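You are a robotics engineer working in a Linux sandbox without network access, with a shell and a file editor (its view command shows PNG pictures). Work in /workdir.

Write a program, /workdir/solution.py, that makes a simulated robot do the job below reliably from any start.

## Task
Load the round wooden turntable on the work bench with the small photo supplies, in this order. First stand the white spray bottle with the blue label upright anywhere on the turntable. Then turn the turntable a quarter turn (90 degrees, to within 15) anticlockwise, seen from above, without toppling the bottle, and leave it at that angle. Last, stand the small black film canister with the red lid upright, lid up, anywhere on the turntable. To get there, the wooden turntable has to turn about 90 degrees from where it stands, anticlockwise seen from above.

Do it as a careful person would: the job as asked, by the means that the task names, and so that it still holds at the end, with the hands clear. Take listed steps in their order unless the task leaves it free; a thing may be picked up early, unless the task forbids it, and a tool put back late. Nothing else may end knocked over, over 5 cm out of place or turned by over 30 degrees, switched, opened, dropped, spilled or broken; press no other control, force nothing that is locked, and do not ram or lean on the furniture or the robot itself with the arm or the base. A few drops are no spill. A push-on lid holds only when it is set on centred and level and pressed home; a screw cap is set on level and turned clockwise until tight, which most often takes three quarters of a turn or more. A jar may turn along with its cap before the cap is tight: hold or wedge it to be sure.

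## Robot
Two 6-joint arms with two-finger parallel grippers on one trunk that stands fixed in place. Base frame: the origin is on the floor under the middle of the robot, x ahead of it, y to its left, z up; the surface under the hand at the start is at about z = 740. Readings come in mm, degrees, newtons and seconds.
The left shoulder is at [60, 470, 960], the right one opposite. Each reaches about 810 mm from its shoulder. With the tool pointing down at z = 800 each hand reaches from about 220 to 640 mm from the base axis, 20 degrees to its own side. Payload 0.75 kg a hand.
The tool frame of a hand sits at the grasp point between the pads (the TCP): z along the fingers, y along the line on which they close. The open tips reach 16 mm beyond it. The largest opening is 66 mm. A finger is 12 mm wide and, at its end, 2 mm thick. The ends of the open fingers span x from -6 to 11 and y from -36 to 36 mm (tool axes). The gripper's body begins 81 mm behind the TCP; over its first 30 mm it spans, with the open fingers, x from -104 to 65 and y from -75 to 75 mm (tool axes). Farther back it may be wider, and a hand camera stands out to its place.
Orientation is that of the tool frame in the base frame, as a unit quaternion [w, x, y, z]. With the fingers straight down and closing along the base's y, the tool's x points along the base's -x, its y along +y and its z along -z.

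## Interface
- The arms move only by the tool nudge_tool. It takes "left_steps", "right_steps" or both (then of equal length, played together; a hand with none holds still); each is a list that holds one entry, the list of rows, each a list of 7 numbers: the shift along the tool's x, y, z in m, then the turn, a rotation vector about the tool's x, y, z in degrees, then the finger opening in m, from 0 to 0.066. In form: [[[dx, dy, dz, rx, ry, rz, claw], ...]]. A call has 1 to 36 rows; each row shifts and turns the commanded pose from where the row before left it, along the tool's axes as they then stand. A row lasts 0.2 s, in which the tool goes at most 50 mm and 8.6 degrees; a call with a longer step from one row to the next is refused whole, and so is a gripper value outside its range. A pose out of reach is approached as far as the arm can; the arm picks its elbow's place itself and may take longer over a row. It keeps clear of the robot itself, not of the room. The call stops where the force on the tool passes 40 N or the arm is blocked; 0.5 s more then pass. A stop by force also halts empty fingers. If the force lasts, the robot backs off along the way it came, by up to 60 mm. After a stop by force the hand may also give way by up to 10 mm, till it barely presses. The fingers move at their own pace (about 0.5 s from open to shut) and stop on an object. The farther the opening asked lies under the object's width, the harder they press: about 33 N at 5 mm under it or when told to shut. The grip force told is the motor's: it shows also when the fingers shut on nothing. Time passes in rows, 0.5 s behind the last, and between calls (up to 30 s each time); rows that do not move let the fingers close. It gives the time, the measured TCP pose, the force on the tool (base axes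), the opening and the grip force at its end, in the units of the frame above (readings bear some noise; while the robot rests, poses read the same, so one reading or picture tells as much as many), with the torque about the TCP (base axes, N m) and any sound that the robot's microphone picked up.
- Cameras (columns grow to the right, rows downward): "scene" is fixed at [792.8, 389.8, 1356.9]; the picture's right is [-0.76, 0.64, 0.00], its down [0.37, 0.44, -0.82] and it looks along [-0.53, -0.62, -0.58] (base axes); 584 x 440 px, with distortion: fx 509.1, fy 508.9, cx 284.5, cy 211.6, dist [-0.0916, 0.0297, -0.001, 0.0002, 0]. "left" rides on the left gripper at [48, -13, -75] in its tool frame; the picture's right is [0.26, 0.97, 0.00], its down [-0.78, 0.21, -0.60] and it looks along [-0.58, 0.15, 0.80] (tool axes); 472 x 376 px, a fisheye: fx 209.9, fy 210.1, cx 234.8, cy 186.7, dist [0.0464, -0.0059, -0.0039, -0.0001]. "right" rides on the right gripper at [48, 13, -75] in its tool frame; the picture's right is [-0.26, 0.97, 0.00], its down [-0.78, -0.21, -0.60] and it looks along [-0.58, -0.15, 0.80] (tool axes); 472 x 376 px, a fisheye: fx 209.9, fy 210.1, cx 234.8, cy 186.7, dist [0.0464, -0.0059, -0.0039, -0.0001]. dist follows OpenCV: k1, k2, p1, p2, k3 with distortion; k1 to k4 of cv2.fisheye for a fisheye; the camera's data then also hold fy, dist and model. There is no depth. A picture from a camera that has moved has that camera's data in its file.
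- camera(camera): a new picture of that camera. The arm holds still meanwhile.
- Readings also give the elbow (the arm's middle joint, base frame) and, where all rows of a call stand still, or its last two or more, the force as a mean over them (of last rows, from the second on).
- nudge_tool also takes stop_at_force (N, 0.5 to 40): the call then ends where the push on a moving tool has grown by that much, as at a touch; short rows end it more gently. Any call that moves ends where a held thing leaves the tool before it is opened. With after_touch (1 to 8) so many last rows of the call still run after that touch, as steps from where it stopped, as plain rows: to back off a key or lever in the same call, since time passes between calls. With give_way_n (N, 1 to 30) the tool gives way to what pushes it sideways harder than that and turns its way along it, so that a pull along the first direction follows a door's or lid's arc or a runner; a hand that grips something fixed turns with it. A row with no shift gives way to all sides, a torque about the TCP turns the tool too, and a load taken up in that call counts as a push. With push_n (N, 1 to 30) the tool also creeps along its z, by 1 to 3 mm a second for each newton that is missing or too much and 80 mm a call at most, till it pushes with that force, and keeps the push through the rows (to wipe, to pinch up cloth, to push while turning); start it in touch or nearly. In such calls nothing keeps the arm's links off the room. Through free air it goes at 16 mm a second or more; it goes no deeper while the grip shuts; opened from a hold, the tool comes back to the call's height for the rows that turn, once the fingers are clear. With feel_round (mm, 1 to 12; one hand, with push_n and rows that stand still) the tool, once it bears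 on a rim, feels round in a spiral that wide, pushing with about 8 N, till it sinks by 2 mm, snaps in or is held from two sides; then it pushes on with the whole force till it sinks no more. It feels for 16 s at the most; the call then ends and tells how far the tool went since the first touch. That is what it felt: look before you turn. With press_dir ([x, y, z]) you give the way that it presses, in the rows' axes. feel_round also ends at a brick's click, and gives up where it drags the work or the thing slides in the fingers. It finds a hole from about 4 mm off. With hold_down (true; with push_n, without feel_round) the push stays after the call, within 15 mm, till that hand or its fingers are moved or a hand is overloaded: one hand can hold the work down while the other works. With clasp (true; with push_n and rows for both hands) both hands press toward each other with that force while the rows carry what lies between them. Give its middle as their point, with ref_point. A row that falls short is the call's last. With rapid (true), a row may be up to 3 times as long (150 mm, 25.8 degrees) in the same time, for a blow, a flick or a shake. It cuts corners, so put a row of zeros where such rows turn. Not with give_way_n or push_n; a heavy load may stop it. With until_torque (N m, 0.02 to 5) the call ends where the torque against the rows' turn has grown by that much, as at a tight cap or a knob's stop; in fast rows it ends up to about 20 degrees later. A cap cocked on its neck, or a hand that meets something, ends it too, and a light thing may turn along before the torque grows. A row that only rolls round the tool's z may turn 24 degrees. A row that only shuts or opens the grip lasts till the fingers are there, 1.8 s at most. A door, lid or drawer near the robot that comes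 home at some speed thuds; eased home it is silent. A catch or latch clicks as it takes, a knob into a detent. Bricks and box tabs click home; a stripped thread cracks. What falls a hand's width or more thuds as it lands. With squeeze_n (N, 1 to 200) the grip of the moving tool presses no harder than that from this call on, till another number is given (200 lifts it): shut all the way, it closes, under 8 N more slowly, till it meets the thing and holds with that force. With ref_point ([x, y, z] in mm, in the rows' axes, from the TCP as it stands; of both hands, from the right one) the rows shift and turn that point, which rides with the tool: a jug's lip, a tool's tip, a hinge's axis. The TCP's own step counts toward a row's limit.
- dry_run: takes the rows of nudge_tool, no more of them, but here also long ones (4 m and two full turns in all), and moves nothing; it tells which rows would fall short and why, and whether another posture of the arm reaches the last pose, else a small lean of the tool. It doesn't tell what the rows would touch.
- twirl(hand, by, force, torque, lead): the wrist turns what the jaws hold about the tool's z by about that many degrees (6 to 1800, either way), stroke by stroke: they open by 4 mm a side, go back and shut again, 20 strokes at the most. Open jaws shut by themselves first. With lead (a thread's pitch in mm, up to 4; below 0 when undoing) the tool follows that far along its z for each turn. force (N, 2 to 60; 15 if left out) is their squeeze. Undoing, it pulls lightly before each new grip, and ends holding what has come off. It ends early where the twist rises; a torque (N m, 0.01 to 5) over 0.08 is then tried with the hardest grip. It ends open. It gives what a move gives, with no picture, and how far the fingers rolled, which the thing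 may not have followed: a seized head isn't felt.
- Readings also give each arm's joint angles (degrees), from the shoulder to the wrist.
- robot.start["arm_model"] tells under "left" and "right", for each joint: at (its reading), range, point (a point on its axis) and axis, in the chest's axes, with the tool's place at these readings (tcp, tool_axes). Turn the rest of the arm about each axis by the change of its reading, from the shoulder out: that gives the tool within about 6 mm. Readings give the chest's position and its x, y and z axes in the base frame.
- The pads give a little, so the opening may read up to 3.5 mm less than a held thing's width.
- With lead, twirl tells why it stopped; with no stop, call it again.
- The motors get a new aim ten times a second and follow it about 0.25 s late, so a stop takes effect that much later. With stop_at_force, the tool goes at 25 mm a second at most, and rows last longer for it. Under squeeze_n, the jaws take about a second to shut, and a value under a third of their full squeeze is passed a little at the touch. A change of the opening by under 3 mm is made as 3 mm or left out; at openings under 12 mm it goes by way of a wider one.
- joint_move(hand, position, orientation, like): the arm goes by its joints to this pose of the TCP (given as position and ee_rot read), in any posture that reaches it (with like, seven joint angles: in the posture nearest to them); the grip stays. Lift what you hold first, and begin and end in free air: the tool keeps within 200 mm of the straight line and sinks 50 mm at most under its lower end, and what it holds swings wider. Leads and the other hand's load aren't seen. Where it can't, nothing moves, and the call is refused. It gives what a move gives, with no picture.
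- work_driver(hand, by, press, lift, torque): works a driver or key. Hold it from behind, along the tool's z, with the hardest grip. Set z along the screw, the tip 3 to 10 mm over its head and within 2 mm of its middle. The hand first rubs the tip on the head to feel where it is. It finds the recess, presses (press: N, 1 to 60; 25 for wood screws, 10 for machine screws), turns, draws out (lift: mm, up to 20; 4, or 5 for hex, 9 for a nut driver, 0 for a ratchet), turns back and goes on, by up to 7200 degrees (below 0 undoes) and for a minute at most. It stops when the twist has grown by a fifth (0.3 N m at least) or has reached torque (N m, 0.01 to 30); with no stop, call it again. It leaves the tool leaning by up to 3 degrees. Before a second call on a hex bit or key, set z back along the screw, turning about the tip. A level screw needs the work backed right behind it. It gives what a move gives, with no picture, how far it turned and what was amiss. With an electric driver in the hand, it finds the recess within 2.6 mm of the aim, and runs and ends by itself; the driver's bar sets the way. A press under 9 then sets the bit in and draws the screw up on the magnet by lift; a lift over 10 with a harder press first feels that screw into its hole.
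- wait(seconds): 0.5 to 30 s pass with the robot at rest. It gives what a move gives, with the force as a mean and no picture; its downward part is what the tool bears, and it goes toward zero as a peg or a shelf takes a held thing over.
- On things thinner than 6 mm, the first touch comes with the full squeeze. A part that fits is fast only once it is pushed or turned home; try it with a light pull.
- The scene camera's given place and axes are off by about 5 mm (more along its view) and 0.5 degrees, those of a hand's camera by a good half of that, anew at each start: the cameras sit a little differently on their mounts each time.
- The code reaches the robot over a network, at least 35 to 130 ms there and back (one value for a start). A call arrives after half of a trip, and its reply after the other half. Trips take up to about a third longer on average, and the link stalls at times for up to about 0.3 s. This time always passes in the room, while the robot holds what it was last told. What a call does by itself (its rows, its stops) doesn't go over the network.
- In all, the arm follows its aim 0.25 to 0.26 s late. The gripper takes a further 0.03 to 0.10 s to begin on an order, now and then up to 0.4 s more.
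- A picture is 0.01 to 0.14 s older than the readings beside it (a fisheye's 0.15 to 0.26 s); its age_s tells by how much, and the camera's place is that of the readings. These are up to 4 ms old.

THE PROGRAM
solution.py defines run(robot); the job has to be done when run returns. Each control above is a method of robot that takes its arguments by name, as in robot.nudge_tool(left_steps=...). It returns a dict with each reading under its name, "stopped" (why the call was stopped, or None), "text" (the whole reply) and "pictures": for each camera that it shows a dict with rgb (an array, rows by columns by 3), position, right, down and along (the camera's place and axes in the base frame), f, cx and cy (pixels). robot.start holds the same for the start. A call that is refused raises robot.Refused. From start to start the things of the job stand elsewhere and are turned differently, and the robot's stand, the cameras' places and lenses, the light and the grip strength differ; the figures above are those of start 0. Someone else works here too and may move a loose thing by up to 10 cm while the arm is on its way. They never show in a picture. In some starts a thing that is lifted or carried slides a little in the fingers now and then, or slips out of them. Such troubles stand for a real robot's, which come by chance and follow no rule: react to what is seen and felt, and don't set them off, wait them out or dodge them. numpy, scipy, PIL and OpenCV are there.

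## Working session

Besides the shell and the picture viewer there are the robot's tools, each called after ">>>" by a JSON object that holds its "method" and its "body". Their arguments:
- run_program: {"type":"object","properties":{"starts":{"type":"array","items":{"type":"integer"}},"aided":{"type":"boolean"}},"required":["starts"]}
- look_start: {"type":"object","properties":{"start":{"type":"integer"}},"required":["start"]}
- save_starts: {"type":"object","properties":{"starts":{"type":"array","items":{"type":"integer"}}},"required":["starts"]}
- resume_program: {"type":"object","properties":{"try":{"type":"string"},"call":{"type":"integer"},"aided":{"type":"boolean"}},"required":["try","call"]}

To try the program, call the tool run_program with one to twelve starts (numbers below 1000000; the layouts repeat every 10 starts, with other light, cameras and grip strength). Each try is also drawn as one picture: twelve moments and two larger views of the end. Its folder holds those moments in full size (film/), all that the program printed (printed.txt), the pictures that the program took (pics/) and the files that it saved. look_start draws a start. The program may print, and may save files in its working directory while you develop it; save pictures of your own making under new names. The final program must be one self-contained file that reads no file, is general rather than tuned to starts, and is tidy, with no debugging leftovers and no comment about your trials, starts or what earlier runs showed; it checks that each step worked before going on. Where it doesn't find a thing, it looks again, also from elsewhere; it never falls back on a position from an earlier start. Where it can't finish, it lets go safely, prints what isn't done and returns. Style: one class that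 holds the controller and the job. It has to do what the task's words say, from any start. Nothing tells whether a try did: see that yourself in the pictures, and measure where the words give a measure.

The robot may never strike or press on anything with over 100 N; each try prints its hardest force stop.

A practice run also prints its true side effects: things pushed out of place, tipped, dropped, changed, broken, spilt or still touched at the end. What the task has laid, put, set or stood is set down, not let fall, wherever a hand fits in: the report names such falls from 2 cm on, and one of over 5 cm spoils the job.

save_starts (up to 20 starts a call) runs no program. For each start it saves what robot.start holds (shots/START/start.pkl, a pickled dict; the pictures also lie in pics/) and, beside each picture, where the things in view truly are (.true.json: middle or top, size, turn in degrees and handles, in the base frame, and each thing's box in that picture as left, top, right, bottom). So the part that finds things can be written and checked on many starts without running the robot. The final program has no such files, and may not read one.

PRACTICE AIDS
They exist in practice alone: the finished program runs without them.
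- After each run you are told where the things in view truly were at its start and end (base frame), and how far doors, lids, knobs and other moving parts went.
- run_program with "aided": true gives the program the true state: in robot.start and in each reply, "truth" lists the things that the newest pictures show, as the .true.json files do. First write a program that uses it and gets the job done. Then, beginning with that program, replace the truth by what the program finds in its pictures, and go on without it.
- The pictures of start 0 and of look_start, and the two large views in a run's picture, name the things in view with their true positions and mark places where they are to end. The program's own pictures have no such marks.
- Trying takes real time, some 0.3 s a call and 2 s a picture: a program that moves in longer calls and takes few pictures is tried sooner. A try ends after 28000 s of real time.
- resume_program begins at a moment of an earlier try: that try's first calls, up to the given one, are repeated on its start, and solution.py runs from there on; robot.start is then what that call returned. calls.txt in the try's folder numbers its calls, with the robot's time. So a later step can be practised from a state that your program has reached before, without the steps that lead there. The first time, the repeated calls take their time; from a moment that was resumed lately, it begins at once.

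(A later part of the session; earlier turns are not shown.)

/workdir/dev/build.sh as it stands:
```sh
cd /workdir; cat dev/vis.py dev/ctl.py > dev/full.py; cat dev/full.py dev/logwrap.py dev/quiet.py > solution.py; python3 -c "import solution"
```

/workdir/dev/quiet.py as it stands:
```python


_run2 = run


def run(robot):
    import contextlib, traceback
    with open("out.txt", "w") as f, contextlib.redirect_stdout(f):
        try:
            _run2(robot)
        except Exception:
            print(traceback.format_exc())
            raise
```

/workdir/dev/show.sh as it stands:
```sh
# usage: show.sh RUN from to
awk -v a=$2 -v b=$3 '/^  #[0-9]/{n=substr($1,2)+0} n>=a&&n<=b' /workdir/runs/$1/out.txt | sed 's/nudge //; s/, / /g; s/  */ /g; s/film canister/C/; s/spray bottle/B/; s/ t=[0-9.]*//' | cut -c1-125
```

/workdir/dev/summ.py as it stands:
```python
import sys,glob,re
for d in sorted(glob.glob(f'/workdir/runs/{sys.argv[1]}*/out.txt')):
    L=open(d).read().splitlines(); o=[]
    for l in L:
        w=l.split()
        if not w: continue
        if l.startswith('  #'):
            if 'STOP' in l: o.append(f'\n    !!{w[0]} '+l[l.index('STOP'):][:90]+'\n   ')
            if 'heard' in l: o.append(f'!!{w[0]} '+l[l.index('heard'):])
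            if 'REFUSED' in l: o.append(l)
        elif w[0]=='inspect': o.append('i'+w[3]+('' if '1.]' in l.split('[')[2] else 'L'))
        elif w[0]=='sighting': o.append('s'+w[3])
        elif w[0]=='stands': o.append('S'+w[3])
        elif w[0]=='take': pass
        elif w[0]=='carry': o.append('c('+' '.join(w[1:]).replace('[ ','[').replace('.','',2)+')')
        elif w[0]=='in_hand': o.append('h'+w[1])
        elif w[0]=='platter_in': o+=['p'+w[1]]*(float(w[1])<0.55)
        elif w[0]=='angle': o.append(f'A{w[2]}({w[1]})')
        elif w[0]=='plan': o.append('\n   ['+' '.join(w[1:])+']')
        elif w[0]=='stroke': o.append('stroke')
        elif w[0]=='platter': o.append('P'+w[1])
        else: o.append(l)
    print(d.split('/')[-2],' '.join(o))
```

>>> {"method": "run_program", "body": {"starts": [135,132,133,139,131], "aided": true}}

```text
start 135: the program ran to its end; ended at 152 s after 107 calls; force stops 0; side effects: none; picture: runs/017_start135/film.png
truly, at the start (base frame, mm): lens cleaner spray middle [479.0, 327.0, 801.0], turned -69.0 degrees; turntable platter top [525.0, 100.0, 773.0], turned -90.0 degrees; wooden turntable middle [525.0, 100.0, 763.0], turned to -0.0 degrees (shut 0.0, open 360.0); film canister middle [502.0, -150.0, 765.0], turned -90.0 degrees; lens cleaner pump head middle [479.0, 327.0, 875.0], slid to -0.0 (shut 0.0, open 5.0); film canister lid middle [502.0, -150.0, 791.0], turned -90.0 degrees; dust brush middle [500.0, 550.0, 756.0], turned -90.0 degrees; wide-angle lens front cap middle [682.0, -282.0, 841.0], turned -70.0 degrees
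truly, at the end (base frame, mm): lens cleaner spray middle [549.0, 93.0, 834.0], turned -4.0 degrees; turntable platter top [525.0, 100.0, 773.0], turned -3.0 degrees; wooden turntable middle [525.0, 100.0, 763.0], turned to 87.4 degrees (shut 0.0, open 360.0); film canister middle [449.0, 37.0, 798.0], turned -82.0 degrees; dust brush middle [500.0, 550.0, 756.0], turned -90.0 degrees; lens cleaner pump head middle [549.0, 93.0, 908.0], slid to -0.0 (shut 0.0, open 5.0); wide-angle lens front cap middle [682.0, -282.0, 841.0], turned -70.0 degrees; ultra-wide lens front cap middle [680.0, -420.0, 799.0], turned -115.0 degrees; ultra-wide lens focus ring middle [680.0, -420.0, 787.0], turned to 0.0 degrees (shut 0.0, open 120.0); film canister lid middle [449.0, 37.0, 824.0], turned -82.0 degrees; wide-angle lens focus ring middle [682.0, -282.0, 804.0], turned to 0.0 degrees (shut 0.0, open 120.0); ultra-wide lens middle [680.0, -420.0, 771.0], turned -115.0 degrees; wide-angle lens middle [682.0, -282.0, 792.0], turned -70.0 degrees; ultra-wide lens aperture ring middle [680.0, -420.0, 760.0], turned to 0.0 degrees (shut 0.0, open 51.0); rear lens cap middle [680.0, -420.0, 747.0], turned -115.0 degrees
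truly, parts that move: wooden turntable turns from 0 (shut) to 360 (open) degrees: -0 at the start, -0.6 to 88.2 on the way, 87.4 at the end; lens cleaner pump head slides from 0 (shut) to 5 (open) mm: -0 at the start, -0 to -0 on the way, -0 at the end; wide-angle lens focus ring turns from 0 (shut) to 120 (open) degrees: 0 at the start, 0 to 0 on the way, 0 at the end; grey filter case lid turns from 0 (shut) to 125 (open) degrees: -0 at the start, -0 to -0 on the way, -0 at the end; reportage lens focus ring turns from 0 (shut) to 120 (open) degrees: 0 at the start, 0 to 0 on the way, 0 at the end; ultra-wide lens focus ring turns from 0 (shut) to 120 (open) degrees: 0 at the start, 0 to 0 on the way, 0 at the end; ultra-wide lens aperture ring turns from 0 (shut) to 51 (open) degrees: 0 at the start, 0 to 0 on the way, 0 at the end; wide-angle lens focus switch slides from 0 (shut) to 5 (open) mm: 0 at the start, 0 to 0 on the way, 0 at the end

start 132: the program ran to its end; ended at 176 s after 112 calls; force stops 0; side effects: none; picture: runs/017_start132/film.png
truly, at the start (base frame, mm): lens cleaner spray middle [592.0, 420.0, 801.0], turned -170.0 degrees; turntable platter top [575.0, 150.0, 773.0], turned -90.0 degrees; wooden turntable middle [575.0, 150.0, 763.0], turned to -0.0 degrees (shut 0.0, open 360.0); film canister middle [580.0, -155.0, 765.0], turned -90.0 degrees; lens cleaner pump head middle [592.0, 420.0, 875.0], slid to -0.0 (shut 0.0, open 5.0); film canister lid middle [580.0, -155.0, 791.0], turned -90.0 degrees; dust brush middle [550.0, 600.0, 756.0], turned -90.0 degrees
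truly, at the end (base frame, mm): lens cleaner spray middle [598.0, 151.0, 834.0], turned -110.0 degrees; turntable platter top [575.0, 150.0, 773.0], turned -3.0 degrees; wooden turntable middle [575.0, 150.0, 763.0], turned to 87.4 degrees (shut 0.0, open 360.0); film canister middle [542.0, 61.0, 798.0], turned -58.0 degrees; lens cleaner pump head middle [598.0, 151.0, 908.0], slid to -0.0 (shut 0.0, open 5.0); dust brush middle [550.0, 600.0, 756.0], turned -90.0 degrees; film canister lid middle [542.0, 61.0, 824.0], turned -58.0 degrees
truly, parts that move: wooden turntable turns from 0 (shut) to 360 (open) degrees: -0 at the start, -1.5 to 87.7 on the way, 87.4 at the end; lens cleaner pump head slides from 0 (shut) to 5 (open) mm: -0 at the start, -0 to -0 on the way, -0 at the end; grey filter case lid turns from 0 (shut) to 125 (open) degrees: -0 at the start, -0 to -0 on the way, -0 at the end; wide-angle lens focus ring turns from 0 (shut) to 120 (open) degrees: 0 at the start, 0 to 0 on the way, 0 at the end; ultra-wide lens focus ring turns from 0 (shut) to 120 (open) degrees: 0 at the start, 0 to 0 on the way, 0 at the end; ultra-wide lens aperture ring turns from 0 (shut) to 51 (open) degrees: 0 at the start, 0 to 0 on the way, 0 at the end; wide-angle lens focus switch slides from 0 (shut) to 5 (open) mm: 0 at the start, 0 to 0 on the way, 0 at the end

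start 133: the program ran to its end; ended at 204 s after 122 calls; force stops 0; side effects: none; picture: runs/017_start133/film.png
truly, at the start (base frame, mm): lens cleaner spray middle [346.0, 307.0, 801.0], turned 81.0 degrees; turntable platter top [548.0, -18.0, 773.0], turned -45.0 degrees; wooden turntable middle [548.0, -18.0, 763.0], turned to -0.0 degrees (shut 0.0, open 360.0); film canister middle [684.0, -147.0, 765.0], turned -45.0 degrees; lens cleaner pump head middle [346.0, 307.0, 875.0], slid to -0.0 (shut 0.0, open 5.0); dust brush middle [212.0, 283.0, 756.0], turned -45.0 degrees; lens cloth middle [542.0, 327.0, 743.0], its own corners [[417.0, 314.0, 744.0], [555.0, 202.0, 743.0], [668.0, 340.0, 745.0], [529.0, 454.0, 743.0]], 100% lying open; drying dish middle [375.0, 474.0, 761.0], turned -45.0 degrees
truly, at the end (base frame, mm): lens cleaner spray middle [543.0, -46.0, 834.0], turned -167.0 degrees; turntable platter top [548.0, -18.0, 773.0], turned 45.0 degrees; wooden turntable middle [548.0, -18.0, 763.0], turned to 89.5 degrees (shut 0.0, open 360.0); film canister middle [563.0, -121.0, 798.0], turned 20.0 degrees; drying dish middle [375.0, 474.0, 761.0], turned -45.0 degrees; dust brush middle [212.0, 283.0, 756.0], turned -45.0 degrees; silica gel jar lid middle [502.0, 615.0, 840.0], turned -30.0 degrees; lens cloth middle [542.0, 327.0, 743.0], its own corners [[417.0, 314.0, 744.0], [555.0, 202.0, 743.0], [668.0, 340.0, 745.0], [529.0, 454.0, 743.0]], 100% lying open; silica gel jar middle [502.0, 615.0, 792.0], turned -30.0 degrees; film canister lid middle [563.0, -121.0, 824.0], turned 20.0 degrees; lens cleaner pump head middle [543.0, -46.0, 908.0], slid to -0.0 (shut 0.0, open 5.0)
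truly, parts that move: wooden turntable turns from 0 (shut) to 360 (open) degrees: -0 at the start, -0.5 to 89.5 on the way, 89.5 at the end; lens cleaner pump head slides from 0 (shut) to 5 (open) mm: -0 at the start, -0 to -0 on the way, -0 at the end; grey filter case lid turns from 0 (shut) to 125 (open) degrees: -0 at the start, -0 to -0 on the way, -0 at the end; wide-angle lens focus ring turns from 0 (shut) to 120 (open) degrees: 0 at the start, 0 to 0 on the way, 0 at the end; wide-angle lens focus switch slides from 0 (shut) to 5 (open) mm: 0 at the start, 0 to 0 on the way, 0 at the end

start 139: the program ran to its end; ended at 201 s after 129 calls; force stops 0; side effects: none; picture: runs/017_start139/film.png
truly, at the start (base frame, mm): lens cleaner spray middle [387.0, 157.0, 801.0], turned 33.0 degrees; turntable platter top [548.0, -18.0, 773.0], turned -45.0 degrees; wooden turntable middle [548.0, -18.0, 763.0], turned to -0.0 degrees (shut 0.0, open 360.0); film canister middle [703.0, -165.0, 765.0], turned -45.0 degrees; lens cleaner pump head middle [387.0, 157.0, 875.0], slid to -0.0 (shut 0.0, open 5.0); dust brush middle [212.0, 283.0, 756.0], turned -45.0 degrees; lens cloth middle [542.0, 327.0, 743.0], its own corners [[417.0, 314.0, 744.0], [555.0, 202.0, 743.0], [668.0, 340.0, 745.0], [529.0, 454.0, 743.0]], 100% lying open; drying dish middle [375.0, 474.0, 761.0], turned -45.0 degrees; film canister lid middle [703.0, -165.0, 791.0], turned -45.0 degrees
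truly, at the end (base frame, mm): lens cleaner spray middle [588.0, -19.0, 834.0], turned 60.0 degrees; turntable platter top [548.0, -18.0, 773.0], turned 43.0 degrees; wooden turntable middle [548.0, -18.0, 763.0], turned to 88.4 degrees (shut 0.0, open 360.0); film canister middle [477.0, -83.0, 798.0], turned -19.0 degrees; drying dish middle [375.0, 474.0, 761.0], turned -45.0 degrees; dust brush middle [212.0, 283.0, 756.0], turned -45.0 degrees; silica gel jar lid middle [502.0, 615.0, 840.0], turned -30.0 degrees; lens cloth middle [542.0, 327.0, 743.0], its own corners [[417.0, 314.0, 744.0], [555.0, 202.0, 743.0], [668.0, 340.0, 745.0], [529.0, 454.0, 743.0]], 100% lying open; silica gel jar middle [502.0, 615.0, 792.0], turned -30.0 degrees; film canister lid middle [477.0, -83.0, 824.0], turned -19.0 degrees; lens cleaner pump head middle [588.0, -19.0, 908.0], slid to -0.0 (shut 0.0, open 5.0)
truly, parts that move: wooden turntable turns from 0 (shut) to 360 (open) degrees: -0 at the start, -0.3 to 88.5 on the way, 88.4 at the end; lens cleaner pump head slides from 0 (shut) to 5 (open) mm: -0 at the start, -0 to -0 on the way, -0 at the end; grey filter case lid turns from 0 (shut) to 125 (open) degrees: -0 at the start, -0 to -0 on the way, -0 at the end; wide-angle lens focus ring turns from 0 (shut) to 120 (open) degrees: 0 at the start, 0 to 0 on the way, 0 at the end; ultra-wide lens focus ring turns from 0 (shut) to 120 (open) degrees: 0 at the start, 0 to 0 on the way, 0 at the end

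start 131: the program ran to its end; ended at 132 s after 95 calls; force stops 0; side effects: none; picture: runs/017_start131/film.png
truly, at the start (base frame, mm): lens cleaner spray middle [655.0, -112.0, 801.0], turned 24.0 degrees; turntable platter top [477.0, -194.0, 773.0], turned -135.0 degrees; wooden turntable middle [477.0, -195.0, 763.0], turned to -0.0 degrees (shut 0.0, open 360.0); film canister middle [327.0, -352.0, 765.0], turned -135.0 degrees; film canister lid middle [327.0, -352.0, 791.0], turned -135.0 degrees; wide-angle lens front cap middle [318.0, -576.0, 841.0], turned -115.0 degrees; wide-angle lens focus ring middle [318.0, -576.0, 804.0], turned to 0.0 degrees (shut 0.0, open 120.0); wide-angle lens middle [318.0, -576.0, 792.0], turned -115.0 degrees; lens cleaner pump head middle [655.0, -112.0, 875.0], slid to -0.0 (shut 0.0, open 5.0); clear uv filter middle [488.0, -495.0, 743.0], turned -125.0 degrees; rear lens cap middle [318.0, -576.0, 747.0], turned -115.0 degrees; reportage lens front cap middle [334.0, -687.0, 829.0], turned -127.0 degrees; left cupboard door middle [610.0, -695.0, 990.0], turned to 0.0 degrees (shut 0.0, open 125.0); reportage lens focus ring middle [334.0, -687.0, 799.0], turned to 0.0 degrees (shut 0.0, open 120.0); reportage lens middle [334.0, -687.0, 786.0], turned -127.0 degrees; ultra-wide lens front cap middle [219.0, -672.0, 799.0], turned -160.0 degrees
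truly, at the end (base frame, mm): lens cleaner spray middle [441.0, -199.0, 834.0], turned 10.0 degrees; wooden turntable middle [477.0, -195.0, 763.0], turned to 0.5 degrees (shut 0.0, open 360.0); film canister middle [327.0, -352.0, 765.0], turned -135.0 degrees; lens cleaner pump head middle [441.0, -199.0, 908.0], slid to -0.0 (shut 0.0, open 5.0); film canister lid middle [327.0, -352.0, 791.0], turned -135.0 degrees; wide-angle lens front cap middle [318.0, -576.0, 841.0], turned -115.0 degrees; wide-angle lens focus switch middle [328.0, -540.0, 778.0], slid to 0.0 (shut 0.0, open 5.0); wide-angle lens focus ring middle [318.0, -576.0, 804.0], turned to 0.0 degrees (shut 0.0, open 120.0); wide-angle lens middle [318.0, -576.0, 792.0], turned -115.0 degrees; clear uv filter middle [488.0, -495.0, 743.0], turned -125.0 degrees; rear lens cap middle [318.0, -576.0, 747.0], turned -115.0 degrees
truly, parts that move: wooden turntable turns from 0 (shut) to 360 (open) degrees: -0 at the start, -0 to 0.5 on the way, 0.5 at the end; wide-angle lens focus ring turns from 0 (shut) to 120 (open) degrees: 0 at the start, 0 to 0 on the way, 0 at the end; lens cleaner pump head slides from 0 (shut) to 5 (open) mm: -0 at the start, -0 to -0 on the way, -0 at the end; left cupboard door turns from 0 (shut) to 125 (open) degrees: 0 at the start, 0 to 0 on the way, 0 at the end; reportage lens focus ring turns from 0 (shut) to 120 (open) degrees: 0 at the start, 0 to 0 on the way, 0 at the end; grey filter case lid turns from 0 (shut) to 125 (open) degrees: -0 at the start, -0 to -0 on the way, -0 at the end; wide-angle lens focus switch slides from 0 (shut) to 5 (open) mm: 0 at the start, 0 to 0 on the way, 0 at the end
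```

```bash
cd /workdir && export OMP_NUM_THREADS=1 OPENBLAS_NUM_THREADS=1; sh dev/build.sh; python3 dev/summ.py 017 | tr -s ' ' | sed 's/ h0\.[0-9]*\/[0-9]*//g; s/c([^)]*)/c/g' | cut -c1-200; sh dev/show.sh 017_start131 40 60 | cut -c1-110
```

```text
017_start131 MODE ('BC', 'moved2') s0.53 SHIFT 
 [right 35 0 74 66.0 2.9] i0.62 i0.5L 
 [right 45 -10 58 66.0 2.8] i0.46 i0.49L i0.54 i0.56 c i0.54 i0.45L A0.5(0.53) stroke 
 !!#56 STOP short row 5 (row 5: joint 4, 6 at its end (1 is at the shoulder); short by 18.0 mm an
 
 !!#58 STOP short row 3 (row 3: joint 4, 6 at its end (1 is at the shoulder); short by 13.0 mm an
 A0.5(0.8) 
 !!#60 STOP short row 4 (row 4: joint 4, 6 at its end (1 is at the shoulder); short by 11.0 mm an
 stroke 
 !!#62 STOP short row 3 (row 3: joint 4, 6 at its end (1 is at the shoulder); short by 29.0 mm an
 A0.0(0.82) 
 !!#66 STOP short row 5 (row 5: joint 4, 6 at its end (1 is at the shoulder); short by 13.0 mm an
 stroke 
 !!#68 STOP short row 3 (row 3: joint 4, 6 at its end (1 is at the shoulder); short by 11.0 mm an
 A0.0(0.82) 
 !!#72 STOP short row 6 (row 6: joint 4, 6 at its end (1 is at the shoulder); short by 10.0 mm an
 stroke 
 !!#74 STOP short row 3 (row 3: joint 4, 6 at its end (1 is at the shoulder); short by 22.0 mm an
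 
 !!#76 STOP short row 3 (row 3: joint 4, 6 at its end (1 is at the shoulder); short by 13.0 mm an
 A0.0(0.82) 
 !!#78 STOP short row 4 (row 4: joint 4, 6 at its end (1 is at the shoulder); short by 17.0 mm an
 stroke 
 !!#80 STOP short row 4 (row 4: joint 4, 6 at its end (1 is at the shoulder); short by 10.0 mm an
 
 !!#82 STOP short row 3 (row 3: joint 4, 6 at its end (1 is at the shoulder); short by 13.0 mm an
 A0.5(0.82) 
 !!#84 STOP short row 4 (row 4: joint 4, 6 at its end (1 is at the shoulder); short by 13.0 mm an
 stroke 
 !!#86 STOP short row 3 (row 3: joint 4, 6 at its end (1 is at the shoulder); short by 9.0 mm and
 A0.0(0.82) 
 !!#90 STOP short row 5 (row 5: joint 4, 6 at its end (1 is at the shoulder); short by 31.0 mm an
 stroke 
 !!#92 STOP short row 4 (row 4: joint 4, 6 at its end (1 is at the shoulder); short by 23.0 mm an
 
 !!#94 STOP short row 3 (row 3: joint 4, 6 at its end (1 is at the shoulder); short by 36.0 mm an
 
 !!#95 STOP short row 7 (row 7: joint 4, 6 at its end (1 is at the shoulder); short by 35.0 mm an
 Not done: turn the turntable a quarter turn; stand the film canister on the turntable; check that all of it still holds
017_start132 MODE ('BC', 'moved2') s0.74 SHIFT 
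 [left 45 -30 58 66.0 3.2] i0.7 i0.53L 
 [left 30 0 82 66.0 2.6] i0.81 i0.81 i0.72 c i0.85 A0.0(0.73) stroke A87.0(0.67) S i0.62 i0.43L s0.83 SHIFT 
 [right 45 -30 34 66.0 7.6] i0.88 
 [right 45 -20 34 66.0 7.2] i0.9 i0.91 i0.9 c 
 !!#90 STOP short row 20 (row 20: joint 4, 6 at its end (1 is at the shoulder); short by 4.0 mm a
 i0.78 A87.0(0.62) S i0.62 i0.44L S i0.78 Done.
017_start133 MODE ('BC', 'moved') s0.72 SHIFT 
 [left 40 40 66 66.0 5.6] i0.69 i0.48L 
 [left 40 -40 66 66.0 5.7] i0.61 i0.51L i0.75 i0.73 c i0.81 A0.0(0.7) stroke A88.5(0.69) S i0.47 i0.43L i0.49 i0.36L i0.85 s0.69 SHIFT 
 [right 35 0 34 66.0 1.9] i0.85 
 [right 45 0 52 50.0 22.2] i0.83 i0.86 i0.84 c i0.84 A89.5(0.63) S i0.54 i0.46L 
 !!#115 STOP short row 17 (row 17: joint 4 at its end (1 is at the shoulder); short by 9.0 mm and 
 i0.52 i0.46L 
 !!#117 STOP short row 7 (row 7: joint 4 at its end (1 is at the shoulder); short by 42.0 mm and 3
 i0.27 i0.45L 
 !!#119 STOP short row 5 (row 5: joint 4, 6 at its end (1 is at the shoulder); short by 25.0 mm an
 i0.89 S i0.77 
 !!#122 STOP short row 10 (row 10: joint 4, 6 at its end (1 is at the shoulder); short by 7.0 mm a
 Done.
017_start135 MODE ('BC', 'moved') s0.64 SHIFT 
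 [left 45 20 58 66.0 3.0] i0.76 
 [left 45 -30 58 66.0 3.2] i0.73 i0.75 i0.73 c i0.72 A1.0(0.81) stroke A87.5(0.79) S i0.74 s0.74 SHIFT 
 [right 30 -30 34 66.0 1.5] i0.9 
 [right 30 10 34 66.0 0.8] i0.85 i0.9 i0.9 c i0.77 A87.0(0.64) S i0.74 S i0.68 i0.67L Done.
017_start139 MODE ('BC', 'moved') s0.73 SHIFT 
 [left 45 -40 58 66.0 3.8] i0.56 i0.49L 
 [right 45 10 66 66.0 3.5] i0.82 i0.76 i0.79 c i0.74 A0.5(0.81) 
 !!#47 STOP short row 9 (row 9: joint 4 at its end (1 is at the shoulder); short by 4.0 mm and 4.
 stroke A76.5(0.81) stroke A88.5(0.8) S i0.79 s0.75 SHIFT 
 [right 30 0 34 66.0 0.0] i0.82 
 [right 60 20 52 50.0 12.5] i0.88 i0.88 i0.88 c i0.86 A88.5(0.74) S i0.79 S i0.67 i0.6L 
 !!#129 STOP short row 16 (row 16: joint 4 at its end (1 is at the shoulder); short by 8.0 mm and 
 Done.
 #40 r n=1 [453.8 -226.3 831.4] F[0 1 4] op 38.9/27 j[-90 28 122]
 #41 r n=1 [454.0 -225.8 828.8] F[1 2 4] op 38.9/28 j[-91 28 123]
 #42 r n=1 [453.8 -225.7 826.9] F[1 2 7] op 38.9/28 j[-92 28 124]
 #43 r n=1 [454.8 -225.0 827.1] F[-1 1 9] op 38.9/28 j[-93 28 125]
 #44 r n=1 [455.4 -225.1 827.1] F[-5 -5 13] op 38.9/28 j[-94 28 126]
 #45 r n=2 [455.1 -225.3 826.8] F[1 0 6] op 38.9/27 j[-93 28 125]
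 #46 cam right B[441 -201 835]/2 T0.5 C[327 -352 765]/0
 #47 r n=1 [453.6 -226.4 824.9] F[-1 1 5] op 65.9/0 j[-92 28 124]
 #48 r n=2 [450.0 -229.8 829.7] F[5 5 -10] op 65.9/0 j[-86 28 117]
 #49 r n=9 [362.6 -229.5 928.6] F[8 8 -5] op 65.9/0 j[-61 40 98]
 #50 cam right B[441 -199 834]/0 T0.5 C[327 -352 765]/0
inspect B 0.54 [ 448. -224.3 839.7] [-0. 0. 1.] [ 2.5 -2. ]
inspect B 0.45 [ 493.3 -237.4 786.6] [-1. 0.1 0. ] [ 0.5 -0. ]
 #51 cam scene B[441 -199 834]/0 T0.5 C[327 -352 765]/0
platter_in 0.64 [ 476. -195. 757.] [0. 0.1]
angle 0.53 0.5
 #52 r n=3 [361.1 -229.8 984.6] F[2 1 -10] op 65.9/0 j[-50 47 83]
 #53 joint r n=0 [360.9 -229.8 986.5] F[1 -1 -8] op 65.9/0 j[130 -48 -96]
 #54 r n=10 [371.0 -258.4 994.6] F[-11 -7 -5] op 65.9/0 j[175 -48 -175]
 #55 cam right B[441 -199 834]/0 T0.5 C[327 -352 765]/0
platter_in 0.8 [ 474. -187. 761.] [-3.4 0.7]
stroke namespace(hand='right' by=np.float64(94.87) end=np.float64(-145.66996854566736) radius=138 tilt=10 swin
 #56 r n=8 [400.7 -150.0 994.8] F[-12 -12 -5] op 0.0/20 j[175 -64 -175] STOP short row 5 (row 5: joint 4 6 at 
 #57 r n=10 [402.0 -146.9 1031.1] F[-5 -7 -5] op 0.0/21 j[176 -72 -176]
 #58 r n=5 [389.0 -153.3 1083.1] F[2 0 -8] op 0.0/20 j[176 -83 -176] STOP short row 3 (row 3: joint 4 6 at its
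 #59 cam scene B[441 -199 834]/0 T0.5 C[327 -352 765]/0
platter_in 0.82 [ 476. -196. 757.] [-0. 0.1]
angle 0.8 0.5
 #60 r n=5 [383.3 -227.6 1019.9] F[12 10 4] op 65.9/0 j[176 -55 -176] STOP short row 4 (row 4: joint 4 6 at it
```

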